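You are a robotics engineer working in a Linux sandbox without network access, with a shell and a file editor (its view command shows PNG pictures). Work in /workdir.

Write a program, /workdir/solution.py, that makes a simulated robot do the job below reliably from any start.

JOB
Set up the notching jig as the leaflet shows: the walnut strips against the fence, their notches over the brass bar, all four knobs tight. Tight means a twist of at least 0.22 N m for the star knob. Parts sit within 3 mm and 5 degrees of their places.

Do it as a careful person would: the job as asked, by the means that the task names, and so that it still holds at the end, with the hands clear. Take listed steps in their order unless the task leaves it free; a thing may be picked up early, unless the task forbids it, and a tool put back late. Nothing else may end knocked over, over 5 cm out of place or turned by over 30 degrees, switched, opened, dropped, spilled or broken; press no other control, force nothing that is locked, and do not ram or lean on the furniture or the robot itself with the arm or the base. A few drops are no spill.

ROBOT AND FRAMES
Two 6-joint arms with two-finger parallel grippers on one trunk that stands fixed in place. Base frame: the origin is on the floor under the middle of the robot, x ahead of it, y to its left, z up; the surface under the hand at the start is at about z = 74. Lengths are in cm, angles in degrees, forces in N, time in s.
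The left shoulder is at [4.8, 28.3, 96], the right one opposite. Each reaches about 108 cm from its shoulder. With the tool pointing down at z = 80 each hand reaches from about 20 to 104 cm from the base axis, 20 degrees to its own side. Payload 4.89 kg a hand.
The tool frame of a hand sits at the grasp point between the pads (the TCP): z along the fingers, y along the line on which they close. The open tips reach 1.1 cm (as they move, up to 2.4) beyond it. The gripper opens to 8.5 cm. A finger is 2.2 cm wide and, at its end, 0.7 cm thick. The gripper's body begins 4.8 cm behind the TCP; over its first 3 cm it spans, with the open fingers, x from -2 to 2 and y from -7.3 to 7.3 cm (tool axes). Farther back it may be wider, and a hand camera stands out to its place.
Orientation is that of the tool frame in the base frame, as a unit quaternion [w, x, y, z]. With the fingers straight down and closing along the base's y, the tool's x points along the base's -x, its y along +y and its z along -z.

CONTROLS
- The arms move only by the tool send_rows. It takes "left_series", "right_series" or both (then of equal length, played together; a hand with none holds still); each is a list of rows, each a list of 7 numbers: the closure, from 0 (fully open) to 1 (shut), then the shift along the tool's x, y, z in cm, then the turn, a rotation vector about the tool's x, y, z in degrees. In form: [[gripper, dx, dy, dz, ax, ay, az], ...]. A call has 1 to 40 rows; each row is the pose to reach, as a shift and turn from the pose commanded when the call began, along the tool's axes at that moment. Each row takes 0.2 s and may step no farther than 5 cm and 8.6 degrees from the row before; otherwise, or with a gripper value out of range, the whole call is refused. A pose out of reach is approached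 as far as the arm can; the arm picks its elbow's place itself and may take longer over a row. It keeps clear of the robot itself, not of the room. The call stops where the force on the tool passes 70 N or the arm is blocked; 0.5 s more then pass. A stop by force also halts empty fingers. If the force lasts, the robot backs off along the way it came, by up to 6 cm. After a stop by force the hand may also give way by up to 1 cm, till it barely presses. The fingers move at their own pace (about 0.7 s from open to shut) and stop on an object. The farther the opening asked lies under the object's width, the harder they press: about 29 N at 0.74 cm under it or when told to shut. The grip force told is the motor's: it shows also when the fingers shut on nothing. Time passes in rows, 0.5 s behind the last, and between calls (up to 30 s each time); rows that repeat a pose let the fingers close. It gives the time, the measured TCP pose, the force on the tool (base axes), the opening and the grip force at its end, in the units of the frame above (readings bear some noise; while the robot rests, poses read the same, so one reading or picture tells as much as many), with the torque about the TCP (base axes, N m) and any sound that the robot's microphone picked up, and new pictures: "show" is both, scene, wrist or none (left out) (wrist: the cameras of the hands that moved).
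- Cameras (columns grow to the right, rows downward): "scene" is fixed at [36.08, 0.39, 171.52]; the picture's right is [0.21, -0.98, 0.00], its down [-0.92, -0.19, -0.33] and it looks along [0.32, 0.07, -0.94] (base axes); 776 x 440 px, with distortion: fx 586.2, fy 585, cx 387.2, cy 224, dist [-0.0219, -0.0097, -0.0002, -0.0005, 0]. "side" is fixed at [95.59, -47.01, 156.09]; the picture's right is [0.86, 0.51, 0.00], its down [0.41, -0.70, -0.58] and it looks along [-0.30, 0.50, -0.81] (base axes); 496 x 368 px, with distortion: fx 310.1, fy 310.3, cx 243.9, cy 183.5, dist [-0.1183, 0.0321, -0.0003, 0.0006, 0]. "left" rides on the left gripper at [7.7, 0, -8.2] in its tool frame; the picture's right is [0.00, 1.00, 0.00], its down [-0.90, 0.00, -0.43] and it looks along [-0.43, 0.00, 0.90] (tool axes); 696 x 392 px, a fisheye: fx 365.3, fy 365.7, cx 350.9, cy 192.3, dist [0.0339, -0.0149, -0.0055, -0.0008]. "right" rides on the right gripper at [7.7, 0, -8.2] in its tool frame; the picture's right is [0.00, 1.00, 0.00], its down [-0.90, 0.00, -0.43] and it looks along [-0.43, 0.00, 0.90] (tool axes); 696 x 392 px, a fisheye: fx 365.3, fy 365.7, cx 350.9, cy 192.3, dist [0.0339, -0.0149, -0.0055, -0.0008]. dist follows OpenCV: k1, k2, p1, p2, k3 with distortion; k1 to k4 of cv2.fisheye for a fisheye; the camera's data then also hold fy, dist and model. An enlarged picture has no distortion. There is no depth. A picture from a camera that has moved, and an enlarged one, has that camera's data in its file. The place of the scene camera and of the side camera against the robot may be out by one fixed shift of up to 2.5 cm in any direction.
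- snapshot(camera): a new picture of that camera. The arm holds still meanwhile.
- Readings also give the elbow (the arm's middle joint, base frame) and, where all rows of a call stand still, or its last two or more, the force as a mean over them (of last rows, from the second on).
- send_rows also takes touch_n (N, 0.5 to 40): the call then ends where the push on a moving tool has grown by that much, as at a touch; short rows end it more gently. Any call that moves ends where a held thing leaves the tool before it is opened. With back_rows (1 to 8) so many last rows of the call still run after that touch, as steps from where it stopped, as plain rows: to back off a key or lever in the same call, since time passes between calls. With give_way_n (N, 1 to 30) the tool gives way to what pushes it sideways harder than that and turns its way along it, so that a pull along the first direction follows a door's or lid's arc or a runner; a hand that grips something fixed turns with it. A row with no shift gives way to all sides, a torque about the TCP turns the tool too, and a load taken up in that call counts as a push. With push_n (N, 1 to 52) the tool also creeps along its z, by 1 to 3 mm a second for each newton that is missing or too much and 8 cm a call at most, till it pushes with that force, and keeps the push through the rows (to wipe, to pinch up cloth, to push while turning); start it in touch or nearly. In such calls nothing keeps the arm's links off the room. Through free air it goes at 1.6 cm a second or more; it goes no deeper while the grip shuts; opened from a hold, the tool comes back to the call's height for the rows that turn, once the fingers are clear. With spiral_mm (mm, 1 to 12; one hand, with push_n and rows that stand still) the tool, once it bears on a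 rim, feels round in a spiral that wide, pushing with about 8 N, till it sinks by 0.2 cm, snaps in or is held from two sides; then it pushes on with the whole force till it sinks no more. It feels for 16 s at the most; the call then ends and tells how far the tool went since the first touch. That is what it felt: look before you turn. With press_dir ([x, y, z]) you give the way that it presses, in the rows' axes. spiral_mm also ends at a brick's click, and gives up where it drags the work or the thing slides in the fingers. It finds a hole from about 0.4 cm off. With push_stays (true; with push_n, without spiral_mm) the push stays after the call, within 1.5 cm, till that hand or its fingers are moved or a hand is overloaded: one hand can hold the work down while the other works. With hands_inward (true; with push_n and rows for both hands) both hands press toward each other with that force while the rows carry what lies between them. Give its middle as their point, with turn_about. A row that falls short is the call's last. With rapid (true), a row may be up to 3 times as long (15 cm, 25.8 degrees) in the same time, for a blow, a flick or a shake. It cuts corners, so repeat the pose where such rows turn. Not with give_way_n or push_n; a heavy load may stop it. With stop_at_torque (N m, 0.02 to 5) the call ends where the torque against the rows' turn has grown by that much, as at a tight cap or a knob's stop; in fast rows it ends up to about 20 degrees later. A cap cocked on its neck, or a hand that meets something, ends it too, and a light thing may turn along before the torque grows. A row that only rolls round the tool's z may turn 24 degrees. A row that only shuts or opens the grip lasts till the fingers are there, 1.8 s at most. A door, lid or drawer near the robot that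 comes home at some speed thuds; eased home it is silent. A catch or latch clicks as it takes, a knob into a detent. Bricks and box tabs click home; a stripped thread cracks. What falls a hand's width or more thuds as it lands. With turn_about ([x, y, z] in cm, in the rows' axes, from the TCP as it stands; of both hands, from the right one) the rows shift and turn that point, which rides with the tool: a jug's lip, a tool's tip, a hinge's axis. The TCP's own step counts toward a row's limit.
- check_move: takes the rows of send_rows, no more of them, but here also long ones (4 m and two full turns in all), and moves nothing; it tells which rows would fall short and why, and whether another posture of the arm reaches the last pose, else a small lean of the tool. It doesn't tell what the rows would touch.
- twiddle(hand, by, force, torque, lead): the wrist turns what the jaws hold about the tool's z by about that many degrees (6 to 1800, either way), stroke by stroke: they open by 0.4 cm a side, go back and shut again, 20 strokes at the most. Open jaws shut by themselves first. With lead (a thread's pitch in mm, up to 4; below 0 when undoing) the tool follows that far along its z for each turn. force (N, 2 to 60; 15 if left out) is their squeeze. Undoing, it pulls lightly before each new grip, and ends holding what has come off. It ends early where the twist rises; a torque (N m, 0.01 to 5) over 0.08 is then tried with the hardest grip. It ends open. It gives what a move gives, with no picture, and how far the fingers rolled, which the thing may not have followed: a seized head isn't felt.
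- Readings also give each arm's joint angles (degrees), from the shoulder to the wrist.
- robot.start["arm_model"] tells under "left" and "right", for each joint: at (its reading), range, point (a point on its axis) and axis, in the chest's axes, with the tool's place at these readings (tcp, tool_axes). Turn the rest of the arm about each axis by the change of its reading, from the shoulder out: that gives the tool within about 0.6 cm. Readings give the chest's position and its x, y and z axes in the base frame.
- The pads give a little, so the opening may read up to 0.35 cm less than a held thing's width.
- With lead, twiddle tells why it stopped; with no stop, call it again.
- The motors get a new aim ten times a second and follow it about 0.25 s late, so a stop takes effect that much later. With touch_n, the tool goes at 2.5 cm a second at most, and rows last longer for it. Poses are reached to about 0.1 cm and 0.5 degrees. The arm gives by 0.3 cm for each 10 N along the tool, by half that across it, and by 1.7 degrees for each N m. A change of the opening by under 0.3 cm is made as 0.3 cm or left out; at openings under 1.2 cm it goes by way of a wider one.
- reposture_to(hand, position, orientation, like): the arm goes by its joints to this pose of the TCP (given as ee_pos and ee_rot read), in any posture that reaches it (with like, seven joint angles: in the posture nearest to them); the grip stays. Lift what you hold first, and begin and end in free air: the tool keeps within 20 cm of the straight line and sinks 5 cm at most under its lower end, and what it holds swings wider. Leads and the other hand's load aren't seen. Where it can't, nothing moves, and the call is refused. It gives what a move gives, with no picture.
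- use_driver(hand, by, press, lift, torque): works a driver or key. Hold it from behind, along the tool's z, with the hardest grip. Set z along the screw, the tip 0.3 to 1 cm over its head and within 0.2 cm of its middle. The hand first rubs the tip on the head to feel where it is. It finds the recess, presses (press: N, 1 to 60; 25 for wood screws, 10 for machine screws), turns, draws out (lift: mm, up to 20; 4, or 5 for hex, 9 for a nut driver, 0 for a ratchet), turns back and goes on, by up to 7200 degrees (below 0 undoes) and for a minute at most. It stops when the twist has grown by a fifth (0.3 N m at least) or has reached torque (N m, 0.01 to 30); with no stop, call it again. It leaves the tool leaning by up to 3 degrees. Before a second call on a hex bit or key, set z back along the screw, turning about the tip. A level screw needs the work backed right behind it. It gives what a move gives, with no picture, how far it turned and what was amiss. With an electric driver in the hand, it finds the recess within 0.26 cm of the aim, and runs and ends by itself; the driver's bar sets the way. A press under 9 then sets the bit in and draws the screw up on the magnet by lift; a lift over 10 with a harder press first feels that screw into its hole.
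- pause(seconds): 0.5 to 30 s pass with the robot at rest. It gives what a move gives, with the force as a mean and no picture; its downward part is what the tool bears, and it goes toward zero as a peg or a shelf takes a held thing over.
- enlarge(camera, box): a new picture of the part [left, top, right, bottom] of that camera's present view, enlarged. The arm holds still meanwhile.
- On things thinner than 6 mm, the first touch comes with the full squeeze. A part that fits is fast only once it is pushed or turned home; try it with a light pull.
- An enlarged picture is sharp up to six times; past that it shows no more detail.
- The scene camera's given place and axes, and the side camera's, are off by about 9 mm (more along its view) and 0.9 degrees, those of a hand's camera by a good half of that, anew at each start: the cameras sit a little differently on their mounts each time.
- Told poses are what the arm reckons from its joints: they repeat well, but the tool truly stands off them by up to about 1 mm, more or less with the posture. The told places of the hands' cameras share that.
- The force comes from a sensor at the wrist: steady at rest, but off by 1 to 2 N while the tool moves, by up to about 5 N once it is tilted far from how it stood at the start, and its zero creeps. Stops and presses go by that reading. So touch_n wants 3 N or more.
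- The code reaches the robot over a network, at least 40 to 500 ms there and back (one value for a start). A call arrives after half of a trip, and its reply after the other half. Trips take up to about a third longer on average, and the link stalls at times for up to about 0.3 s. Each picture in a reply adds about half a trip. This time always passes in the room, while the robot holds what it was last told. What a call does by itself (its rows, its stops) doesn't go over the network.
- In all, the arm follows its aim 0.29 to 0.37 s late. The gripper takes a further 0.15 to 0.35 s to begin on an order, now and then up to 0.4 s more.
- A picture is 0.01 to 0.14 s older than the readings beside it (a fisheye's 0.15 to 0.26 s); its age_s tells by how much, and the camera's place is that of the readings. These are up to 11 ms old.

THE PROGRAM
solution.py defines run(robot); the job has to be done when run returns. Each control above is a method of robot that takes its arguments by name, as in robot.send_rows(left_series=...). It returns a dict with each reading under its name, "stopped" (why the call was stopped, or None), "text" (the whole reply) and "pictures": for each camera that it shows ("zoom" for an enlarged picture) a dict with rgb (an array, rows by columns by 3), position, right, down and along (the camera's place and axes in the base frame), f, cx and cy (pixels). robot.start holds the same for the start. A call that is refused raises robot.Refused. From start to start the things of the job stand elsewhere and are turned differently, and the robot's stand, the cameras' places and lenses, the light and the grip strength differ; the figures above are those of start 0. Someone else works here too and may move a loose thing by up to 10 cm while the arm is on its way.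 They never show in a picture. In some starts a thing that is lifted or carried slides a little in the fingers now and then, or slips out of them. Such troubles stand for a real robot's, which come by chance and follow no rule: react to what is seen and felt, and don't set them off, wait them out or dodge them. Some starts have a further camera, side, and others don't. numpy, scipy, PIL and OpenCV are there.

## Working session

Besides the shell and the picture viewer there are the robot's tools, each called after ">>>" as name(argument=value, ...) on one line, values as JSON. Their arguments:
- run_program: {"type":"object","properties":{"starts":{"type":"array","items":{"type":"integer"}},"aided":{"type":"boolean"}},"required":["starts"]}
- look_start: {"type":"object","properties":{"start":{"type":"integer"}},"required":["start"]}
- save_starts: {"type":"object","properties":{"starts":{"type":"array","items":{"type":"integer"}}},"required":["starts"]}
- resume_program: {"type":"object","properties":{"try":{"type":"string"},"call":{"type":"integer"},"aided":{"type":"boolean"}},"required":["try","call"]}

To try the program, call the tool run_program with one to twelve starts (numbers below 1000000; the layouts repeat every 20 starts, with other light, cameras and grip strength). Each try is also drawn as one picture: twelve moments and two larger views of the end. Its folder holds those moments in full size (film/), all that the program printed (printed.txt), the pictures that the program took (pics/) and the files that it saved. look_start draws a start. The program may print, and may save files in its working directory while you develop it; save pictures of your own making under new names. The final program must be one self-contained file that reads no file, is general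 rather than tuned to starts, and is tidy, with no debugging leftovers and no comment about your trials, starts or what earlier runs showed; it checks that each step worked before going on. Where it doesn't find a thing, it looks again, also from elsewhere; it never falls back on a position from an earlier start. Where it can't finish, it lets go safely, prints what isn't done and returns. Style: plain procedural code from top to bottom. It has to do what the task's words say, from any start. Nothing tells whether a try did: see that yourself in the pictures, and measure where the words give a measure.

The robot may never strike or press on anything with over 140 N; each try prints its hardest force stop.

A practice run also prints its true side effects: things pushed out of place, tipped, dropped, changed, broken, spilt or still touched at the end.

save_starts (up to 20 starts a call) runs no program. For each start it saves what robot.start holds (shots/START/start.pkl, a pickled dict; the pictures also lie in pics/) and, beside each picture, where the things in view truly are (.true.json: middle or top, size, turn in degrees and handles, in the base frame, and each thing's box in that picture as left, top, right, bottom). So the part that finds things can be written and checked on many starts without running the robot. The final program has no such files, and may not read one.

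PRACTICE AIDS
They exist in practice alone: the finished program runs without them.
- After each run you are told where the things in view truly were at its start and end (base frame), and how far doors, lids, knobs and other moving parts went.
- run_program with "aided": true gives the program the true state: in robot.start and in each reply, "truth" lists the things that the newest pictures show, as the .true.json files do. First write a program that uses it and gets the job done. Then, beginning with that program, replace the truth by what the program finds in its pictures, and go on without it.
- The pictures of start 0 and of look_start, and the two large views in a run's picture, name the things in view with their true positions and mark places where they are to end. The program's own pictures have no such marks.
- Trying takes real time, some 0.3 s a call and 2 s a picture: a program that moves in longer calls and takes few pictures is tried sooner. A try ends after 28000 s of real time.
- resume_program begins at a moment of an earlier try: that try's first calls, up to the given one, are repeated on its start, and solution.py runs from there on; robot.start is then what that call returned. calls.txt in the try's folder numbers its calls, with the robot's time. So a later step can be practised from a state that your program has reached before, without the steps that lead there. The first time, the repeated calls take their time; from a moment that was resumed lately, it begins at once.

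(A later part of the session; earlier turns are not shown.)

```bash
cd /workdir && cat src/b_see.py
```

```text
# ---------------------------------------------------------------- cameras

def make_view(camera, picture):
    """A picture with its camera's told pose (axes as columns) and, for a hand, the fingers that are in its way."""
    view = dict(picture, camera=camera, blocks=[])
    u, _, vt = np.linalg.svd(np.array([picture["right"], picture["down"], picture["along"]], float).T)
    view["told"] = np.array(picture["position"], float), u @ vt
    view["smooth"] = cv2.GaussianBlur(picture["rgb"].astype(np.float32), (0, 0), 0.8)
    if camera in HANDS:
        view["tool"] = tool(camera)
        view["blocks"] = finger_blocks(camera)
    return view


def finger_blocks(hand):
    """Boxes (pose, low corner, high corner) that hold the fingers and the gripper's body."""
    half, tip = gap(hand) / 2, tip_depth(gap(hand))
    boxes = [((-2.2, -7.5, -16), (2.2, 7.5, -4.6))]
    for sign in (1, -1):
        for low, high in (((-1.25, half - 0.03, -5), (1.25, half + 1.0, tip + 0.15)),
                          ((-1.5, half + 0.6, -5), (1.5, half + 2.4, tip - 1.8))):
            corners = np.array([low, high]) * (1, sign, 1)
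            boxes.append((corners.min(0), corners.max(0)))
    return [(tool(hand), np.array(low, float), np.array(high, float)) for low, high in boxes]


def camera_pose(view, correction=None):
    """The told pose, put right by a shift and turn on the mount (6 numbers) and a shift in the base frame."""
    if correction is None:
        correction = S["correction"][view["camera"]]
    position, rotation = chain(view["told"], (correction[:3], turn(correction[3:])))
    return position + S["camera shift"][view["camera"]], rotation


def project(view, points, correction=None):
    position, rotation = camera_pose(view, correction)
    local = (np.asarray(points, float) - position) @ rotation
    depth = np.maximum(local[..., 2], 1e-3)
    x, y = local[..., 0] / depth, local[..., 1] / depth
    k, r2 = view.get("dist"), x * x + y * y
    if k is not None and view["model"] == "fisheye":
        radius = np.sqrt(r2) + 1e-12
        angle = np.arctan(radius)
        scale = angle * np.polyval([*k[::-1], 1], angle ** 2) / radius
        x, y = x * scale, y * scale
    elif k is not None:
        scale = np.polyval([k[4], k[1], k[0], 1], np.minimum(r2, 1.2))
        x, y = (x * scale + 2 * k[2] * x * y + k[3] * (r2 + 2 * x * x),
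                y * scale + k[2] * (r2 + 2 * y * y) + 2 * k[3] * x * y)
    return np.stack([view["f"] * x + view["cx"], view.get("fy", view["f"]) * y + view["cy"]], -1)


def in_picture(view, pixels, margin=2):
    height, width = view["rgb"].shape[:2]
    return ((pixels > margin) & (pixels < (width - 1 - margin, height - 1 - margin))).all(-1)


def hidden(view, points, blocks=()):
    """Which points lie behind the fingers or behind other boxes."""
    eye = camera_pose(view)[0]
    behind = np.zeros(points.shape[:-1], bool)
    for (position, rotation), low, high in [*view["blocks"], *blocks]:
        origin, rays = (eye - position) @ rotation, (points - eye) @ rotation + 1e-9
        a, b = (low - origin) / rays, (high - origin) / rays
        enter, leave = np.minimum(a, b).max(-1), np.maximum(a, b).min(-1)
        behind |= (enter < leave) & (enter < 0.997) & (leave > 0)
    return behind


def pixel_size(view, point):
    return np.linalg.norm(point - camera_pose(view)[0]) / view["f"]


def snapshot(camera):
    return make_view(camera, call("snapshot", camera=camera)["pictures"][camera])


def close_up(hand, point, radius):
    """An enlarged picture of what lies within the radius of the point."""
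    view = dict(S["lens"][hand], told=chain(tool(hand), S["mount"][hand]))
    height, width = view["rgb"].shape[:2]
    half = np.clip(radius / pixel_size(view, point), 60, height / 2 - 2)
    middle = np.clip(project(view, point), half, (width - half, height - half))
    box = [int(value) for value in (*(middle - half), *(middle + half))]
    return make_view(hand, call("enlarge", camera=hand, box=box)["pictures"]["zoom"])


def viewpoint(hand, point, distance, yaw=0.0, pitch=0.0, above=0.0):
    """The tool's pose at which the camera has the point so many degrees above its picture's middle."""
    rotation = pointing_down(yaw, pitch)
    seen = chain(S["mount"][hand], (distance * turn(above, 0, 0) @ UP, np.eye(3)))[0]
    return np.array(point, float) - rotation @ seen, rotation


# ---------------------------------------------------------------- shapes
# A shape is an array of samples of its edges: point, tangent and the normals of the two faces that meet there.

def edge(start, end, normal_a, normal_b, spacing):
    start, end = np.array(start, float), np.array(end, float)
    count = max(3, int(np.linalg.norm(end - start) / spacing))
    return [(start + share * (end - start), unit(end - start), normal_a, normal_b)
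            for share in (np.arange(count) + 1) / (count + 1)]


def outline(corners, z, spacing):
    """A closed line that is drawn on a level face."""
    return [sample for a, b in zip(corners, np.roll(corners, -1, 0))
            for sample in edge((*a, z), (*b, z), UP, UP, spacing)]


def rectangle(x0, x1, y0, y1):
    return np.array([(x0, y0), (x1, y0), (x1, y1), (x0, y1)], float)


def ring(x, y, z, radius, count=16, ripple=0.0, normal=UP):
    """A circle on a level face; with a ripple, a six-pointed star."""
    def point(angle):
        reach = radius + ripple * np.cos(6 * angle)
        return np.array([x + reach * np.cos(angle), y + reach * np.sin(angle), z])
    return [(point(a), unit(point(a + 0.01) - point(a - 0.01)), normal, normal)
            for a in (np.arange(count) + 0.5) * 2 * np.pi / count]


def prism(profile, half_width, spacing):
    """The edges of an anticlockwise (x, z) profile that is drawn out along y."""
    corners = np.array([(x, 0, z) for x, z in profile], float)
    across, samples = np.array([0.0, 1.0, 0.0]), []
    normals = np.cross(across, unit(np.roll(corners, -1, 0) - corners))
    for i, corner in enumerate(corners):
        following = corners[(i + 1) % len(corners)]
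        for side in (across, -across):
            samples += edge(corner + half_width * side, following + half_width * side, normals[i], side, spacing)
        samples += edge(corner - half_width * across, corner + half_width * across, normals[i - 1], normals[i],
                        min(spacing, half_width / 3))
    return samples


def block(half_length, half_width, height, spacing):
    return prism([(-half_length, -height), (half_length, -height), (half_length, 0), (-half_length, 0)],
                 half_width, spacing)


# Each thing has its origin on its top face, at its middle or its hole, and its length along x.
# The board alone is longer in y: its x runs from the hold-down studs toward the fence.
BOARD_HEIGHT = 2.0
STUD_TOP = 4.6
FENCE_STUDS = [(5.6, 11.2), (5.6, -11.2)]
ARM_STUDS = [(-2.0, 7.2), (-2.0, -7.2)]
SLOT = rectangle(-2.65, 3.45, -0.325, 0.325)
MARK = rectangle(-3.02, 8.0, -3.9, -3.3)
ARM_PROFILE = [(-4.2, -3.2), (-2.8, -3.2), (-2.8, -1.2), (5.2, -1.2), (5.2, -0.3), (4.7, 0), (-4.2, 0)]
SHAPES = {
    "board": outline(rectangle(-8, 8, -15.5, 15.5), 0, 1.0) + outline(SLOT, 0, 0.4) + outline(MARK, 0, 0.6),
    "fence": block(15, 2.1, 3.2, 0.8) + ring(11.2, 0, 0, 0.45) + ring(-11.2, 0, 0, 0.45),
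    "bar": block(3, 0.3, 1.7, 0.25),
    "strip": block(10.8, 0.35, 2.0, 0.5),
    "arm": prism(ARM_PROFILE, 1.2, 0.4) + ring(0, 0, 0, 0.45),
    "knob": ring(0, 0, 0, 0.5, 24) + ring(0, 0, 0, 0.655, 48, 0.1) + ring(0, 0, 0, 1.6, 48, 0.25),
}
SHAPES = {kind: np.array(samples, float) for kind, samples in SHAPES.items()}
BOXES = {
    "board": [((-8, -15.5, -2), (8, 15.5, 0))],
    "fence": [((-15, -2.1, -3.2), (15, 2.1, 0))],
    "bar": [((-3, -0.3, -1.7), (3, 0.3, 0))],
    "strip": [((-10.8, -0.35, -2), (10.8, 0.35, 0))],
    "arm": [((-4.2, -1.2, -1.2), (4.7, 1.2, 0)), ((-4.2, -1.2, -3.2), (-2.8, 1.2, -1.2))],
    "knob": [((-1.7, -1.7, -1.4), (1.7, 1.7, 0)), ((-0.9, -0.9, -2.4), (0.9, 0.9, -1.4))],
}
SYMMETRY = {"board": 360, "fence": 180, "bar": 180, "strip": 180, "arm": 360, "knob": 60}


def blocks_of(kind, pose, grown=0.0):
    return [(pose, np.array(low) - grown, np.array(high) + grown) for low, high in BOXES[kind]]


def placed_blocks():
    return [box for kind, pose in S["placed"] for box in blocks_of(kind, pose, -0.02)]


# ---------------------------------------------------------------- fitting shapes to pictures

def visible_samples(view, kind, pose, blocks):
    shape = SHAPES[kind]
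    points = place_points(pose, shape[:, 0])
    sight = unit(camera_pose(view)[0] - points)
    facing = np.sort(np.einsum("nij,nj->ni", shape[:, 2:] @ pose[1].T, sight), axis=1)
    shown = (facing[:, 0] > 0.2) | ((facing[:, 0] < 0) & (facing[:, 1] > 0))
    shown &= in_picture(view, project(view, points), 5)
    return shape[shown & ~hidden(view, points, [*blocks, *blocks_of(kind, pose, -0.04)])]


def find_edges(view, pose, samples, reach):
    """For each sample: the nearby edge in the picture, the normal it was sought along, and its contrast."""
    points = place_points(pose, samples[:, 0])
    pixels = project(view, points)
    along = unit(project(view, points + 0.02 * samples[:, 1] @ pose[1].T) - pixels)
    normals = along[:, ::-1] * (-1, 1)
    steps = np.arange(-reach - 1.5, reach + 1.51, 0.5)
    profile = 0
    for slide in (-1.5, 0, 1.5):
        grid = ((pixels + slide * along)[:, None] + steps[:, None] * normals[:, None]).astype(np.float32)
        profile += cv2.remap(view["smooth"], grid, None, cv2.INTER_LINEAR, borderMode=cv2.BORDER_REPLICATE) / 3
    slope, steps = np.linalg.norm(profile[:, 4:] - profile[:, :-4], axis=2), steps[2:-2]
    before, middle, after = slope[:, :-2], slope[:, 1:-1], slope[:, 2:]
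    peaks = middle * ((middle >= after) & (middle > before))
    best = np.arange(len(pixels)), np.argmax(np.sqrt(peaks) * np.exp(-0.5 * (steps[1:-1] / reach) ** 2), axis=1)
    fine = 0.5 * (before[best] - after[best]) / np.minimum(before[best] - 2 * middle[best] + after[best], -1e-6)
    offsets = steps[1:-1][best[1]] + 0.5 * np.clip(fine, -1, 1)
    return pixels + offsets[:, None] * normals, normals, peaks[best]


def fit_numbers(kind, views, model, spread, reaches, blocks=()):
    """Finds the numbers, each near zero within its spread, at which model(numbers) -> (pose, camera correction)
    lays the shape on the pictures' edges. Gives them with the share of the visible samples that lie on an edge."""
    spread, numbers, share = np.array(spread, float), np.zeros(len(spread)), 0.0
    for reach in reaches:
        pose, correction = model(numbers)
        matches, shown = [], 0
        for view in views:
            if correction is not None:
                S["correction"][view["camera"]] = correction
            samples = visible_samples(view, kind, pose, blocks)
            if len(samples):
                size = pixel_size(view, place_points(pose, samples[:, 0].mean(0)))
                pixels = max(2.5, reach / size)
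                found, normals, contrast = find_edges(view, pose, samples, pixels)
                good = contrast > 5
                matches.append((view, samples[good, 0], found[good], normals[good], max(0.6, pixels / 4),
                                max(1.2, 0.06 / size)))
                shown += len(samples)
        if sum(len(match[1]) for match in matches) < 10:
            return numbers, 0.0

        def misses(values):
            at, fix = model(values)
            return np.concatenate([((project(view, place_points(at, points), fix) - found) * normals).sum(1)
                                   for view, points, found, normals, _, _ in matches])

        scale, near = (np.concatenate([np.full(len(match[1]), match[i]) for match in matches]) for i in (4, 5))
        miss = misses(numbers)
        slopes = np.stack([(misses(numbers + 1e-3 * axis) - miss) / 1e-3 for axis in np.eye(len(spread))], 1)
        change = np.zeros(len(spread))
        for _ in range(8):
            weights = 0.25 / (scale ** 2 + (miss + slopes @ change) ** 2)
            change = -np.linalg.solve(slopes.T @ (weights[:, None] * slopes) + np.diag(spread ** -2),
                                      slopes.T @ (weights * miss) + numbers / spread ** 2)
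        numbers = numbers + change
        share = np.sum(np.abs(miss + slopes @ change) < near) / shown
    return numbers, share


def fit(kind, pose, views, spread, reaches=(0.5, 0.3, 0.15, 0.08, 0.05), blocks=(), axes=None):
    """The pose near the given one that fits the pictures, and how well it does (0 to 1).
    The spread tells how far it may be off: three shifts and three turns along the axes (those of the base)."""
    axes = np.eye(3) if axes is None else axes

    def model(numbers):
        return (pose[0] + axes @ numbers[:3], turn(axes @ numbers[3:]) @ pose[1]), None

    numbers, share = fit_numbers(kind, views, model, spread, reaches, blocks)
    return model(numbers)[0], share


def best_fit(kind, guesses, views, spread, enough=2.0, **options):
    """The best of the fits that start from the guesses; stops at one that is good enough."""
    best = guesses[0], 0.0
    for guess in guesses:
        best = max(best, fit(kind, guess, views, spread, **options), key=lambda result: result[1])
        if best[1] >= enough:
            break
    return best
```

```bash
cd /workdir && cat src/c_find.py
```

```text
# ---------------------------------------------------------------- searching pictures

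CELL = {"board": 0.3, "fence": 0.2, "bar": 0.1, "strip": 0.12, "arm": 0.15, "knob": 0.12}


def plan_view(view, middle, size, cell):
    """A level square round the middle as seen from straight above: its points, their shades, and which are seen."""
    steps = np.arange(-size, size, cell)
    points = middle + np.stack(np.meshgrid(steps, steps, [0.0], indexing="ij"), -1)[:, :, 0]
    pixels = project(view, points)
    colours = cv2.remap(view["smooth"], pixels.astype(np.float32), None, cv2.INTER_LINEAR,
                        borderMode=cv2.BORDER_REPLICATE)
    return points, np.log(colours + 15), in_picture(view, pixels) & ~hidden(view, points)


def edge_maps(shades, seen):
    """For edges that run in each of 18 directions: how clearly one passes through each cell."""
    gx, gy = np.gradient(cv2.GaussianBlur(shades, (0, 0), 0.7), axis=(0, 1))
    xx, xy, yy = ((a * b).sum(-1) for a, b in ((gx, gx), (gx, gy), (gy, gy)))
    strength = np.sqrt(xx + yy) + 1e-6
    clear = seen * np.minimum(strength / 0.08, 1) * (strength / cv2.dilate(strength, np.ones((5, 5)))) ** 0.7
    return [(clear * ((xx * s * s - 2 * xy * s * c + yy * c * c) / strength ** 2) ** 6).astype(np.float32)
            for c, s in ((np.cos(angle), np.sin(angle)) for angle in np.radians(np.arange(0, 180, 10)))]


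def material_map(kind, shades, cell):
    """How much each cell looks like the stuff that this kind of thing is made of."""
    red, green, blue = np.moveaxis(shades, -1, 0)
    if kind == "knob":
        return np.ones_like(red)
    if kind == "strip":
        darker = cv2.dilate(red, np.ones((int(8 / cell),) * 2)) - red
        return np.clip((red - green - 0.45 * np.abs(green - blue)) / 0.06, 0, 1) * np.clip(darker / 0.3, 0, 1)
    warm = np.clip((red - green + 0.08) / 0.06, 0, 1)
    if kind == "bar":
        return warm * np.clip((red - cv2.GaussianBlur(red, (0, 0), 0.6 / cell)) / 0.1, 0, 1)
    return warm


def spine_of(kind):
    """Points along the middle of the top face."""
    low, high = BOXES[kind][0]
    return np.outer(np.linspace(0.95 * low[0], 0.95 * high[0], 16), (1, 0, 0))


def search(kind, view, middle, size, count=6):
    """The level poses at the middle's height whose top face agrees best with the picture, with their scores."""
    samples = SHAPES[kind][np.abs(SHAPES[kind][:, 0, 2]) < 0.01]
    samples = samples[np.linspace(0, len(samples) - 1, min(70, len(samples))).astype(int)]
    spine = spine_of(kind)
    lengthwise, ahead = np.abs(samples[:, 1, 0]) > 0.7, samples[:, 0, 0] > 0
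    groups = samples[lengthwise], samples[~lengthwise & ahead], samples[~lengthwise & ~ahead]
    radius, cell = np.linalg.norm(samples[:, 0], axis=1).max(), CELL[kind]
    margin = int(radius / cell) + 2
    points, shades, seen = plan_view(view, middle, size + margin * cell, cell)
    maps, material, inner = edge_maps(shades, seen), material_map(kind, shades, cell), len(points) - 2 * margin

    def shifted(cells, offset):
        i, j = np.round(offset[:2] / cell).astype(int) + margin
        return cells[i:i + inner, j:j + inner]

    best, yaws = np.zeros((2, inner, inner), np.float32)
    for yaw in np.arange(0, SYMMETRY[kind], min(5, np.degrees(1.5 * cell / radius))):
        score = sum(shifted(material, point) for point in spine @ turn_z(yaw).T) / len(spine)
        for group in groups:
            score *= np.cbrt(sum(shifted(maps[round(np.degrees(np.arctan2(way[1], way[0])) / 10) % 18], point)
                                 for point, way in group[:, :2] @ turn_z(yaw).T) / len(group))
        yaws[score > best] = yaw
        best = np.maximum(best, score)
    found = []
    for _ in range(count):
        i, j = np.unravel_index(np.argmax(best), best.shape)
        found.append((float(best[i, j]), level(points[i + margin, j + margin], yaws[i, j])))
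        reach = 0.5 * radius * turn_z(yaws[i, j])[1::-1, 0] / cell
        cv2.line(best, np.int32((j, i) - reach), np.int32((j, i) + reach), 0, int(2.4 / cell))
    return found


def looks_like(kind, view, pose):
    """How much of the part's top, were it at this pose, shows the right stuff (0 to 1)."""
    cell = CELL[kind]
    points, shades, _ = plan_view(view, pose[0], 17, cell)
    cells = np.round((place_points(pose, spine_of(kind)) - points[0, 0]) / cell).astype(int)
    return float(material_map(kind, shades, cell)[cells[:, 0], cells[:, 1]].mean())


# ---------------------------------------------------------------- finding the board

LYING = (0.5, 0.5, 0.01, 0.02, 0.02, 2)


def board_in(view, middle, size):
    """The board in a picture whose camera is only roughly placed, or None."""
    for _, pose in search("board", view, middle, size, 2):
        if fit("board", pose, [view], (2, 2, 2, 0.5, 0.5, 3), (0.4, 0.3, 0.2, 0.15))[1] > 0.8:
            return pose
    return None


def find_board():
    """Finds the board roughly: in the first pictures, else by looking over the table with a hand."""
    middle = np.array([68.0, 0.0, S["table"] + BOARD_HEIGHT])
    for camera, picture in S["robot"].start["pictures"].items():
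        S["board"] = board_in(make_view(camera, picture), middle, 30)
        if S["board"]:
            return
    park("left")
    for spot in middle + np.array([(0, 0, 0), (-8, -20, 0), (-8, 20, 0), (-20, 0, 0)]):
        move("right", viewpoint("right", spot, 42, 0, 5), rest=2)
        S["board"] = board_in(snapshot("right"), spot, 25)
        if S["board"]:
            return
    raise Failed("the board is nowhere to be seen")


def calibrate(hand):
    """Looks at the board from several sides to learn how the camera sits on this hand, and where the board is."""
    park(OTHER[hand])
    views = []
    for aside, yaw, pitch, distance in ((0, 0, 15, 34), (12, 0, -5, 22), (0, 0, -20, 24), (0, 50, 10, 26),
                                        (0, 100, -5, 21), (-12, 0, -5, 22), (0, -100, -5, 21), (0, -50, 10, 26)):
        point = on_board(0, aside * SIDE[hand], 0)[0]
        move(hand, viewpoint(hand, point, distance, yaw * SIDE[hand], pitch), rest=2)
        views.append(close_up(hand, point, 20))
        if len(views) == 1:
            S["board"] = search("board", views[0], point, 14, 1)[0][1]
    terms = np.vstack([np.hstack([view["tool"][1], np.eye(3)]) for view in views])
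    offsets = np.concatenate([view["told"][0] - view["tool"][0] for view in views])
    mount, drift = np.split(np.linalg.lstsq(terms, offsets, rcond=None)[0], 2)
    S["mount"][hand] = mount, S["mount"][hand][1]
    S["camera shift"][hand] = -drift
    board = S["board"]

    def model(numbers):
        return (board[0] + numbers[:3], turn_z(numbers[3]) @ board[1]), numbers[4:]

    numbers, share = fit_numbers("board", views, model, (1, 1, 1, 2, 1, 1, 1, 1, 1, 1),
                                 (1.2, 1.0, 0.7, 0.4, 0.25, 0.12, 0.08, 0.05))
    if share < 0.7:
        S["correction"][hand] = np.zeros(6)
        raise Failed("the %s camera does not make out the board" % hand)
    S["board"], S["correction"][hand] = model(numbers)
    report("calibrated", "board", S["board"], share, views[0])  #dev
    return S["board"][0]


def get_bearings():
    """Finds the board, and makes both hands and their cameras agree on where it is."""
    find_board()
    difference = -calibrate("right") + calibrate("left")
    if np.linalg.norm(difference) < 0.25:
        S["shift"]["right"] = S["shift"]["right"] + difference
        S["camera shift"]["right"] = S["camera shift"]["right"] + difference
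    S["table"] = S["board"][0][2] - BOARD_HEIGHT


def set_board(board):
    change = chain(board, inverse(S["board"]))
    S["placed"] = [(kind, chain(change, pose)) for kind, pose in S["placed"]]
    S["board"] = board


def look_at_board(hand, load=()):
    """Measures the board from above; gives the picture. The load is what the hand holds: (kind, pose in the hand)."""
    for distance in (31, 42, 36):
        middle = S["board"][0]
        travel(hand, viewpoint(hand, middle, distance, 0, 10, 5 if load else 0), middle[2] + 11, rest=2)
        view = close_up(hand, middle, 20) if distance == 31 else snapshot(hand)
        if load:
            view["blocks"] += blocks_of(load[0], chain(tool(hand), load[1]), 0.4)
        before, best = S["board"], (S["board"], 0.0)
        for guess in [before] + [pose for _, pose in search("board", view, middle, 14, 3)]:
            set_board(guess)
            best = max(best, fit("board", guess, [view], LYING, blocks=placed_blocks()), key=lambda result: result[1])
            if best[1] > 0.85:
                break
        set_board(best[0] if best[1] > 0.7 else before)
        report("board", "board", best[0], best[1], view, before, placed_blocks())  #dev
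        if best[1] > 0.7:
            return view
    raise Failed("the board is not to be made out")


# ---------------------------------------------------------------- finding loose parts

# How a part may rest on the table or in its holder: the height of its origin and its slope toward +x.
RESTS = {"fence": [(3.2, 0)], "bar": [(1.7, 0), (2.35, 0)], "strip": [(2.7, 0), (2.0, 0)],
         "arm": [(2.42, 14), (3.2, 0)], "knob": [(2.4, 0)]}
LEAST_SCORE = {"fence": 0.45, "bar": 0.2, "strip": 0.2, "arm": 0.4, "knob": 0.28}
RESTING = (0.5, 0.5, 0.08, 0.3, 0.3, 5)
# Where to look, in the board's frame: first round it, then farther out and on it.
NEAR_SPOTS = [(0, 26), (-20, 26), (-16, 0), (-12, -26), (10, -28)]
FAR_SPOTS = [(12, 30), (-10, 38), (-24, 14), (0, 0), (-24, -14), (-20, -38), (0, -38), (18, -32)]


def overview(hand, spot):
    travel(hand, viewpoint(hand, spot, 32, 0, 10 if spot[0] < 80 else 0, 5), S["table"] + 13, opening=FULL_GAP, rest=2)
    return snapshot(hand)


def candidates(kind, view, spot, size):
    """Likely places of loose parts of this kind, best first, as (score, pose)."""
    middle = np.array([spot[0], spot[1], S["table"] + np.mean(RESTS[kind], axis=0)[0]])
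    mounted = [box for other, pose in S["placed"] for box in blocks_of(other, pose, 0.3)]
    return [(score, pose) for score, pose in search(kind, view, middle, size, 8)
            if score > LEAST_SCORE[kind] and not hidden(dict(view, blocks=[]), pose[0][None], mounted)[0]]


def survey(spots, kinds):
    """Looks over the table and notes where parts of these kinds seem to lie."""
    for x, y in spots:
        spot = on_board(x, y, 0)[0]
        view = overview(hand_for(spot), spot)
        for kind in kinds:
            S["seen"][kind] += [(score, pose[0]) for score, pose in candidates(kind, view, spot + (3, 0, 0), 19)]
    for kind in kinds:
        distinct = []
        for score, point in sorted(S["seen"][kind], key=lambda sighting: -sighting[0]):
            if all(np.linalg.norm((point - other)[:2]) > 2.5 for _, other in distinct):
                distinct.append((score, point))
        S["seen"][kind] = distinct[:6]
        print("seen", kind, [(round(a, 2), b[:2].round().tolist()) for a, b in S["seen"][kind]])  #dev


def resting_poses(kind, pose, view):
    """The ways in which a part may rest so that its top shows in the view as at this pose."""
    eye, poses = camera_pose(view)[0], []
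    near_board = np.all(np.abs(chain(inverse(S["board"]), pose)[0][:2]) < (9.5, 17))
    for support in (0, BOARD_HEIGHT) if near_board else (0,):
        for height, slope in RESTS[kind]:
            position = eye + (pose[0] - eye) * (S["table"] + support + height - eye[2]) / (pose[0][2] - eye[2])
            poses.append((position, pose[1] @ turn(0, slope, 0)))
            if kind == "arm":
                poses.append((position + 0.2 * pose[1][:, 0], pose[1] @ turn_z(180) @ turn(0, slope, 0)))
    return poses
```

```bash
cd /workdir && cat src/d_work.py src/dev.py src/exp.py mk.sh
```

```text
# ---------------------------------------------------------------- picking up

WIDTH = {"fence": 4.2, "bar": 0.6, "strip": 0.7, "arm": 2.4, "knob": 3.5}
OPENING = {"fence": 5.6, "bar": 1.7, "strip": 1.8, "arm": 3.6, "knob": 4.7}
GRIP_DEPTH = {"fence": 2.5, "bar": 0.72, "strip": 1.15, "arm": 1.15, "knob": 1.4}
GRIP_OFFSETS = {"fence": (0, -2.5, 2.5), "bar": (0, -1.4, 1.4), "strip": (-4,), "arm": (0, -1.3, 1.3), "knob": (0,)}
RADIUS = {"fence": 17.0, "bar": 5.0, "strip": 13.0, "arm": 7.0, "knob": 3.5}


def grip_pose(kind, pose, offset=0.0):
    return chain(pose, (np.array([offset, 0, tip_depth(WIDTH[kind]) - GRIP_DEPTH[kind]]), FINGERS_DOWN))


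def backed_off(grip, distance):
    return grip[0] - distance * grip[1][:, 2], grip[1]


def clutter(view, kind, grip):
    """How much of the room that the open fingers need shows something else than the bare table (0 to 1)."""
    tips = backed_off(grip, -tip_depth(OPENING[kind]) + 0.5)
    points, shades, _ = plan_view(view, tips[0], 8, 0.2)
    tint = shades[..., 0] - shades[..., 1]
    room = [(x, side * (OPENING[kind] / 2 + y), 0) for x in np.linspace(-1.4, 1.4, 7)
            for y in np.linspace(0, 1.5, 5) for side in (1, -1)]
    cells = np.round((place_points(tips, room) - points[0, 0]) / 0.2).astype(int)
    return np.clip((tint[cells[:, 0], cells[:, 1]] - np.percentile(tint, 15) - 0.05) / 0.07, 0, 1).mean()


def grips(hand, kind, pose, view):
    """The ways to grip the part, those with most room first, as (its pose named to suit the grip, the tool's pose)."""
    middle, period, options = wrist_middle(hand, pose[0]), SYMMETRY[kind], []
    for yaw in np.arange(0, 360, period):
        named = pose[0], pose[1] @ turn_z(yaw)
        twist = wrap(heading(named[1]) - middle)
        if abs(twist) <= max(100, period / 2):
            named = named[0], turn_z(np.clip(twist, -171, 171) - twist) @ named[1]
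            for offset in GRIP_OFFSETS[kind]:
                grip = grip_pose(kind, named, offset)
                options.append((clutter(view, kind, grip) + abs(twist) / 1500 + abs(offset) / 25, named, grip))
    return [option[1:] for option in sorted(options, key=lambda option: option[0])]


def examine(hand, kind, pose, view):
    """Takes a close look from just above the part; gives its pose, or None if it isn't there."""
    guesses = resting_poses(kind, pose, view)
    pose = best_fit(kind, guesses, [view], RESTING, reaches=(0.3, 0.15, 0.08))[0]
    views = [view]
    for _ in range(3):
        above = backed_off(grips(hand, kind, pose, view)[0][1], GRIP_DEPTH[kind] + 3)
        travel(hand, above, S["table"] + 11, opening=OPENING[kind], rest=2)
        views.append(close_up(hand, pose[0] if RADIUS[kind] < 10 else above[0] - (0, 0, 5), RADIUS[kind] + 1))
        pose, share = best_fit(kind, [pose] + guesses, views, RESTING)
        close_share = fit(kind, pose, views[-1:], RESTING, (0.08,))[1]
        report("look", kind, pose, share, views[-1], extra=(close_share, looks_like(kind, view, pose)))  #dev
        if min(share, close_share) < 0.55:
            return None
        if abs(wrap(heading(pose[1]) - heading(above[1]), SYMMETRY[kind])) < 20:
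            break
    return pose


def places_to_look(kind):
    """Where such parts were seen; then where a new look round the table shows some."""
    for spots in ([], NEAR_SPOTS, FAR_SPOTS):
        survey(spots, [kind])
        while S["seen"][kind]:
            yield S["seen"][kind].pop(0)[1]


def locate(kind):
    """Finds a loose part of this kind; gives the hand that is over it, its pose and a picture from above."""
    rejected = []
    for spot in places_to_look(kind):
        hand = hand_for(spot)
        for _ in range(3):
            view = overview(hand, spot)
            options = [(score - 0.01 * np.linalg.norm(pose[0] - spot), pose)
                       for score, pose in candidates(kind, view, spot, 13)
                       if all(np.linalg.norm(pose[0] - other) > 1 for other in rejected)]
            if not options:
                break
            guess = max(options, key=lambda option: option[0])[1]
            pose = examine(hand, kind, guess, view)
            if pose:
                S["seen"][kind] = [(score, point) for score, point in [(0.5, spot)] + S["seen"][kind]
                                   if np.linalg.norm((point - pose[0])[:2]) > 2]
                return hand, pose, view
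            rejected.append(guess[0])
    raise Failed("no loose %s is to be seen" % kind)


def holds(hand, kind):
    return abs(gap(hand) - WIDTH[kind]) < 0.25


def pick_up(kind):
    """Finds a part and lifts it; gives the hand and the part's pose in it."""
    hand, pose, view = locate(kind)
    S["last seen"] = pose[0]
    for named, grip in grips(hand, kind, pose, view)[:3]:
        move(hand, backed_off(grip, GRIP_DEPTH[kind] + 2.5), backed_off(grip, GRIP_DEPTH[kind] + 0.6), step=1.5)
        if not move(hand, backed_off(grip, GRIP_DEPTH[kind] + 0.3), grip, step=0.4, touch_n=4):
            break
        if (grip[0] - tool(hand)[0]) @ grip[1][:, 2] < GRIP_DEPTH[kind] - 0.5:
            move(hand, backed_off(tool(hand), 0.1))
            break
        move(hand, backed_off(grip, GRIP_DEPTH[kind] + 2.5))
    else:
        raise Failed("there is no room for the fingers round the %s" % kind)
    set_fingers(hand, 0)
    if not holds(hand, kind):
        raise Failed("the fingers missed the %s" % kind)
    position, rotation = chain(inverse(tool(hand)), named)
    S["held"] = hand, kind, tool(hand)
    move(hand, backed_off(tool(hand), 2), step=0.7)
    return hand, (position * (1, 0, 1), rotation)


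# ---------------------------------------------------------------- putting in place

IN_HAND = (0.6, 0.1, 0.3, 0.7, 4, 0.7)
# How far above its seat a part first meets the stud, slot or bar that takes it, and how far if it is taken.
MEETS = {"fence": STUD_TOP, "bar": 0.9, "strip": 0.8, "arm": STUD_TOP - 2.0, "knob": 1.4}
TAKEN = {"fence": 0.3, "bar": 0.2, "strip": 0.3, "arm": 0.3, "knob": 1.0}
HOVER = {"fence": STUD_TOP + 0.5, "bar": 4.2, "strip": 2.3, "arm": 3.1, "knob": 2.2}
PUSH = {"fence": 10, "bar": 8, "strip": 5, "arm": 6, "knob": 4}
HEIGHT = {"fence": 3.2, "bar": 1.7, "strip": 2.0, "arm": 3.2, "knob": 2.4}


def measure_hold(hand, kind, held):
    """The part's pose in the hand, which may have changed on the way."""
    if not holds(hand, kind) and kind != "knob":
        raise Failed("the %s is no longer in the hand" % kind)
    part = chain(tool(hand), held)
    views = [close_up(hand, place_points(part, (-8 if kind == "strip" else 0, 0, 0)), RADIUS[kind])]
    if kind == "fence":
        other = OTHER[hand]
        travel(other, (on_board(8.6, 21 * SIDE[other], 16)[0], pointing_down(0)), S["table"] + 18, rest=2)
        views.append(close_up(other, on_board(5.6, 11.2 * SIDE[other], 6)[0], 8))
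        views[-1]["blocks"] += finger_blocks(hand)
        park(other)
    slides = [(x, z, pitch) for pitch in (0, -7, 7, -15, 15) for x in (0, -0.7, 0.7) for z in (0, 0.6)]
    guesses = [chain(tool(hand), chain((np.array([x, 0, z]), turn(0, pitch, 0)), held)) for x, z, pitch in slides]
    pose, share = best_fit(kind, guesses, views, IN_HAND, 0.88, axes=tool(hand)[1])
    report("held", kind, pose, share, views[-1], part)  #dev
    if share < 0.55:
        raise Failed("it is not to be seen how the %s lies in the hand" % kind)
    return chain(inverse(tool(hand)), pose)


def board_is_still_there(hand, kind, held):
    """Refines the board's pose from where the hand is; tells whether it lies as it did."""
    view = snapshot(hand)
    blocks = blocks_of(kind, chain(tool(hand), held), 0.6) + placed_blocks()
    board, share = fit("board", S["board"], [view], (0.04, 0.04, 0.01, 0.02, 0.02, 0.15), (0.12, 0.08, 0.05), blocks)
    report("hover", "board", board, share, view, S["board"], blocks)  #dev
    if share > 0.7:
        set_board(board)
    return share > 0.7


def seat(hand, kind, held, spot):
    """Carries the part over its spot (x, y, z, yaw on the board) and lowers it; gives its pose in the hand."""
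    def at(height, aside=(0, 0, 0)):
        return chain(chain(on_board(*spot), level(aside + height * UP)), inverse(held))

    def above():
        return chain(inverse(on_board(*spot)), chain(tool(hand), held))[0][2]

    def hover():
        clear = at(6.3 + HEIGHT[kind] - spot[2])[0][2]
        travel(hand, at(HOVER[kind]), max(clear, at(HOVER[kind])[0][2]), step=2.5, rest=2)

    hover()
    for attempt, aside in enumerate([(0, 0, 0), (0, 0, 0), (0.07, 0, 0), (0, 0.07, 0), (-0.07, 0, 0), (0, -0.07, 0)]):
        if attempt == 1 or not board_is_still_there(hand, kind, held):
            look_at_board(hand, (kind, held))
            hover()
        held = measure_hold(hand, kind, held)
        move(hand, at(HOVER[kind], aside), at(MEETS[kind] + 0.45, aside), step=1)
        move(hand, at(MEETS[kind] + 0.25, aside), at(-0.3, aside), step=0.3, touch_n=PUSH[kind])
        if kind != "knob" and TAKEN[kind] < above() < MEETS[kind] - 0.55:
            move(hand, at(-0.3, aside), step=0.2, touch_n=2.5 * PUSH[kind])
        report("lowered", "", chain(inverse(on_board(*spot)), chain(tool(hand), held)), 0, None)  #dev
        if above() < TAKEN[kind]:
            return held
        nudge(hand, (HOVER[kind] - above()) * UP, step=1, rest=2)
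    raise Failed("the %s does not go into its place" % kind)


def let_go(hand, opening):
    set_fingers(hand, opening)
    S["held"] = None
    nudge(hand, max(2, S["board"][0][2] + 10 - tool(hand)[0][2]) * UP, step=2)


def in_place(view, kind, pose, blocks):
    """Whether the picture shows the part within 3 mm and 5 degrees of this pose."""
    found, share = fit(kind, pose, [view], (0.3, 0.3, 0.02, 0.1, 0.1, 4), (0.3, 0.15, 0.08, 0.05), blocks)
    off = chain(inverse(pose), found)
    report("check", kind, found, share, view, pose, blocks, extra=looks_like(kind, view, found))  #dev
    return (share > 0.45 and np.linalg.norm(off[0]) < 0.3 and (kind == "knob" or abs(heading(off[1])) < 5)
            and (kind == "bar" or looks_like(kind, view, found) > 0.6))


def confirm(hand, kind, spot):
    """Looks whether the part sits at its spot, and if so notes it as placed."""
    S["placed"].append((kind, on_board(*spot)))
    try:
        move(hand, opening=FULL_GAP)
        view = look_at_board(hand)
    finally:
        S["placed"].pop()
    if not in_place(view, kind, on_board(*spot), placed_blocks()):
        return False
    S["placed"].append((kind, on_board(*spot)))
    return True


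# ---------------------------------------------------------------- the steps

THREAD_PITCH = 0.125
TIGHT = 0.35


def put_fence():
    hand, held = pick_up("fence")
    spot = (5.6, 0, 3.2, -90 * SIDE[hand])
    seat(hand, "fence", held, spot)
    let_go(hand, 5.6)
    return confirm(hand, "fence", spot)


def regrip_knob(hand):
    """Opens the fingers, turns them back by four lobes and shuts them again."""
    rows = [[closure(hand, OPENING["knob"]), 0, 0, 0, 0, 0, 0]] + rolling(hand, -240)
    send(hand, rows + [rows[-1], [closure(hand, 0)] + rows[-1][1:]])
    if not 3.2 < gap(hand) < 4.2:
        raise Failed("the knob is no longer between the fingers")


def screw_down(hand, held, stud, yaw):
    """Starts the knob on its thread, runs it down stroke by stroke and tightens it."""
    height = chain(inverse(S["board"]), chain(tool(hand), held))[0][2]
    move(hand, *[chain(on_board(*stud, height - 0.05, yaw - angle), inverse(held)) for angle in (30, 60, 90, 120)])
    S["held"] = None
    set_fingers(hand, OPENING["knob"])
    send(hand, rolling(hand, -240))
    move(hand, grip_pose("knob", on_board(*stud, 5.6 + 0.6, yaw + 120)), rest=1)
    set_fingers(hand, 0)
    for _ in range(16):
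        if send(hand, rolling(hand, 240, sink=THREAD_PITCH * 240 / 360), stop_at_torque=0.12):
            break
        regrip_knob(hand)
    else:
        raise Failed("the knob turns without coming down")
    for _ in range(3):
        if send(hand, rolling(hand, 44, step=2), stop_at_torque=TIGHT):
            break
        regrip_knob(hand)
    else:
        raise Failed("the knob does not get tight")
    upright = chain(inverse(tool(hand)), (on_board(*stud, 5.6)[0], turn_z(heading(tool(hand)[1]))))
    view = close_up(hand, tool(hand)[0], RADIUS["knob"] + 1)
    guesses = [raised(chain(tool(hand), upright), height) for height in (0, 0.35, 0.7)]
    knob, share = best_fit("knob", guesses, [view], (0.08, 0.08, 0.4, 0.2, 0.2, 8))
    report("tight", "knob", knob, share, view, guesses[0])  #dev
    if share < 0.5 or knob[0][2] > guesses[0][0][2] + 0.3:
        raise Failed("the knob binds before it is down")
    return heading(knob[1]) - heading(S["board"][1])


def put_knob(stud):
    hand, held = pick_up("knob")
    yaw = wrist_middle(hand, on_board(*stud, 0)[0]) - heading(S["board"][1])
    held = seat(hand, "knob", held, (*stud, 5.6, yaw))
    yaw = screw_down(hand, held, stud, yaw)
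    let_go(hand, 4.9)
    return confirm(hand, "knob", (*stud, 5.6, yaw))


def put_bar():
    hand, held = pick_up("bar")
    spot = (0.4, 0, 0.8, 0)
    seat(hand, "bar", held, spot)
    let_go(hand, 1.8)
    return confirm(hand, "bar", spot)


def push_strip(hand, home):
    """Slides the strip along the bar toward the fence, with a finger on either side of the bar."""
    def at(x, z=tip_depth(5) + 0.2):
        return chain(on_board(x, 0, z), (np.zeros(3), FINGERS_DOWN))

    travel(hand, at(-2.4, tip_depth(5) + 2.5), S["board"][0][2] + 8, opening=5)
    if move(hand, at(-2.4), step=0.5, touch_n=4):
        raise Failed("something is in the way in front of the strips")
    move(hand, at(home - 1.25), step=0.3, touch_n=3)
    report("pushed", "", chain(inverse(S["board"]), tool(hand)), 0, None)  #dev
    move(hand, at(home - 2.0), at(home - 2.0, 10), step=2)


def put_strip(index):
    hand, held = pick_up("strip")
    home, yaw = 3.15 - 0.7 * index, -90 * SIDE[hand]
    seat(hand, "strip", held, (-0.4, 0, 2.0, yaw))
    let_go(hand, 1.3)
    for _ in range(2):
        push_strip(hand, home)
        if confirm(hand, "strip", (home, 0, 2.0, yaw)):
            return True
    return False


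def put_arm(stud):
    hand, held = pick_up("arm")
    spot = (*stud, 3.2, 0)
    seat(hand, "arm", held, spot)
    let_go(hand, 3.6)
    return confirm(hand, "arm", spot)


def free_hands():
    """Puts back what is still held where it came from, opens the fingers and lifts both hands clear."""
    if S["held"]:
        hand, kind, origin = S["held"]
        S["held"] = None
        if gap(hand) > WIDTH[kind] - 0.3:
            travel(hand, backed_off(origin, 2), S["board"][0][2] + 11, step=2.5)
            move(hand, backed_off(origin, -0.2), step=0.3, touch_n=4)
        else:
            S["last seen"] = tool(hand)[0]
    for hand in HANDS:
        if tool(hand)[0][2] < S["table"] + 12:
            let_go(hand, min(FULL_GAP, gap(hand) + 1.2))


def do_step(kind, step, *arguments):
    for _ in range(4):
        S["last seen"] = None
        try:
            if step(*arguments):
                return
            print("The %s is not in its place yet." % kind)
        except Failed as trouble:
            print("Trouble: %s." % trouble)
            debug_stop()  #dev
        free_hands()
        if S["last seen"] is not None:
            S["seen"][kind].insert(0, (1.0, S["last seen"]))
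    raise Failed("it did not work in four attempts")


def start_up(robot):
    cameras = robot.start["pictures"]
    S.clear()
    S.update({"robot": robot, "now": dict(robot.start), "table": 74.0, "placed": [], "held": None, "lens": {},
              "mount": {}, "seen": {kind: [] for kind in RESTS},
              "closure": {hand: 0.0 for hand in HANDS}, "shift": {hand: np.zeros(3) for hand in HANDS},
              "correction": {camera: np.zeros(6) for camera in cameras},
              "camera shift": {camera: np.zeros(3) for camera in cameras}})
    for hand in HANDS:
        S["lens"][hand] = make_view(hand, cameras[hand])
        S["mount"][hand] = chain(inverse(tool(hand)), S["lens"][hand]["told"])


STEPS = ([("the fence", "fence", put_fence)]
         + [("a knob on the fence", "knob", put_knob, stud) for stud in FENCE_STUDS]
         + [("the brass bar", "bar", put_bar)]
         + [("strip %d" % (index + 1), "strip", put_strip, index) for index in range(4)]
         + [("a hold-down arm", "arm", put_arm, stud) for stud in ARM_STUDS]
         + [("a knob on a hold-down arm", "knob", put_knob, stud) for stud in ARM_STUDS])


# ======== dev
import time, pickle, os, traceback
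np.set_printoptions(precision=2, suppress=True, linewidth=200)
LOG=[]
_call=call
VERB=[True]
def call(name, **a):
    r=_call(name, **a)
    S['n']=S.get('n',0)+1; S['clock']=r.get('clock',S.get('clock'))
    if 'truth' in r and r.get('pictures'): S['truth']=r['truth']
    if name not in('snapshot','enlarge','check_move') and VERB[0]:
        h=a.get('hand') or ('left' if 'left_series' in a else 'right')
        o={k:v for k,v in a.items() if not k.endswith('series') and k!='hand'}
        extra=[l for l in r['text'].split('\n') if not l.startswith(('clock','left_','right_','chest','left joints','right joints'))]
        p,R=tool(h)
        print(f"  #{S['n']} {r.get('clock')} {name[:4]} {h[0]} {o or ''} p{p} y{heading(R):.1f} l{lean(R):.1f} F{force(h)} T{S['now'][h+'_torque']} g{gap(h)}/{S['now'][h+'_finger_force']}", ' | '.join(extra).replace('the force on the tool changed by as much as was asked; the commanded pose now lies on the row','TOUCH').replace('s line, as far along as the tool got','')[:400])
    return r
_mv=make_view
def make_view(c,p):
    v=_mv(c,p); v['n']=S.get('n',0); return v
def truth(name,t=None): return [x for x in (t or S.get('truth') or S['robot'].start['truth']) if name in x['name']]
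def tell(name='',cam='scene'):
    call('snapshot',camera=cam)
    for x in truth(name): print('   TRUE',x['name'],x['centre'],x['yaw'],x['tilt'],{k:v for k,v in x.items() if k not in('name','centre','size','yaw','tilt','foot_top_z','box')} or '')
def fp(p): return f"{p[0]} y{heading(p[1]):.2f} t{turn_vector(turn_z(-heading(p[1]))@p[1])[:2]}"
def draw(view,kind,pose,name,blocks=()):
    im=view['rgb'].copy(); s=visible_samples(view,kind,pose,blocks)
    if len(s):
        q=project(view,place_points(pose,s[:,0])); f,n,c=find_edges(view,pose,s,3)
        for a,b,k in zip(q,f,c): cv2.circle(im,tuple(int(t) for t in np.round(a*8)),10,(0,80,255) if k>5 and np.linalg.norm(a-b)<1.5 else (255,0,0),-1,cv2.LINE_AA,3)
    cv2.imwrite(name+'.jpg',im[...,::-1])
def save_state(name='state'):
    pickle.dump({k:v for k,v in S.items() if k not in('robot',)},open(name+'.pkl','wb'))
def load_state(path):
    st=pickle.load(open(path,'rb')); now=S['now']; S.update(st); S['now']=now
    for h in HANDS:
        if S['now'][h+'_finger_force']<5: S['closure'][h]=float(np.clip(1-gap(h)/8.5,0,1))
        else: S['closure'][h]=1.0
def resume(robot,path):
    S.clear(); S.update(pickle.load(open(path,'rb'))); S['robot']=robot
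    call('pause',seconds=0.5)
def nearest_truth(kind,pose):
    c=[p for k,p in map(true_pose,S.get('truth') or []) if k==kind]
    if not c: return ''
    p=min(c,key=lambda p:np.linalg.norm(p[0]-pose[0]))
    return f"ERR{pose[0]-p[0]} {wrap(heading(pose[1])-heading(p[1]),SYMMETRY[kind]):.0f}"
def debug_stop():
    S['troubles']=S.get('troubles',0)+1
    for h in HANDS:
        if tool(h)[0][2]<100: cv2.imwrite(f"t{S['n']:03d}_{h}.jpg",snapshot(h)['rgb'][...,::-1])
    cv2.imwrite(f"t{S['n']:03d}_scene.jpg",snapshot('scene')['rgb'][...,::-1])
    for x in S.get('truth') or []:
        if true_pose(x)[0]: print('   TRUE',x['name'][:12],x['centre'],x['yaw'],x['tilt'] or '')
    if S['troubles']>MAXT[0]: raise KeyboardInterrupt
MAXT=[2]
def report(tag,kind,pose,share,view,ref=None,blocks=(),extra=''):
    print(f"{tag} #{S['n']} {kind} {fp(pose)} q={share:.2f}", ('d='+fp(chain(inverse(ref),pose))) if ref is not None else '', np.round(extra,2) if extra!='' else '', nearest_truth(kind,pose) if kind else '')
    if view is not None: draw(view,kind,pose,f"d{view['n']:03d}_{tag}_{kind}",blocks)
def true_pose(t):
    n=t['name']; c=np.array(t['centre'],float); y=t['yaw']
    if 'board' in n: return 'board',level(c-(0,0,1.3),y+90)
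    if 'fence' in n: return 'fence',level(c+(0,0,1.6),y)
    if 'bar' in n and 'brass' in n: return 'bar',level(c+(0,0,.85),y+90)
    if 'walnut' in n: return 'strip',level(c+(0,0,1),y)
    if 'knob' in n: return 'knob',level(c+(0,0,1.2),y+30)
    if 'hold-down' in n:
        R=turn_z(y+90)@turn(0,t['tilt'],0); return 'arm',(c+R@[-.5,0,1.6],R)
    return None,None
def run(robot):
    start_up(robot)
    try:
        get_bearings()
        survey(NEAR_SPOTS, list(RESTS))
        for i,(name,*step) in enumerate(STEPS):
            save_state(f'state{i}'); print('STEP',i,name,'after call',S['n'],'clock',S.get('clock'))
            do_step(*step)
        for h in HANDS: park(h)
        print('DONE')
    except KeyboardInterrupt: print('ABORT')
    except Failed as e: print('FAILED',e)
    except Exception: traceback.print_exc(file=__import__('sys').stdout)
cat src/[a-z]_*.py src/dev.py src/exp.py > solution.py; python3 -m py_compile solution.py
```

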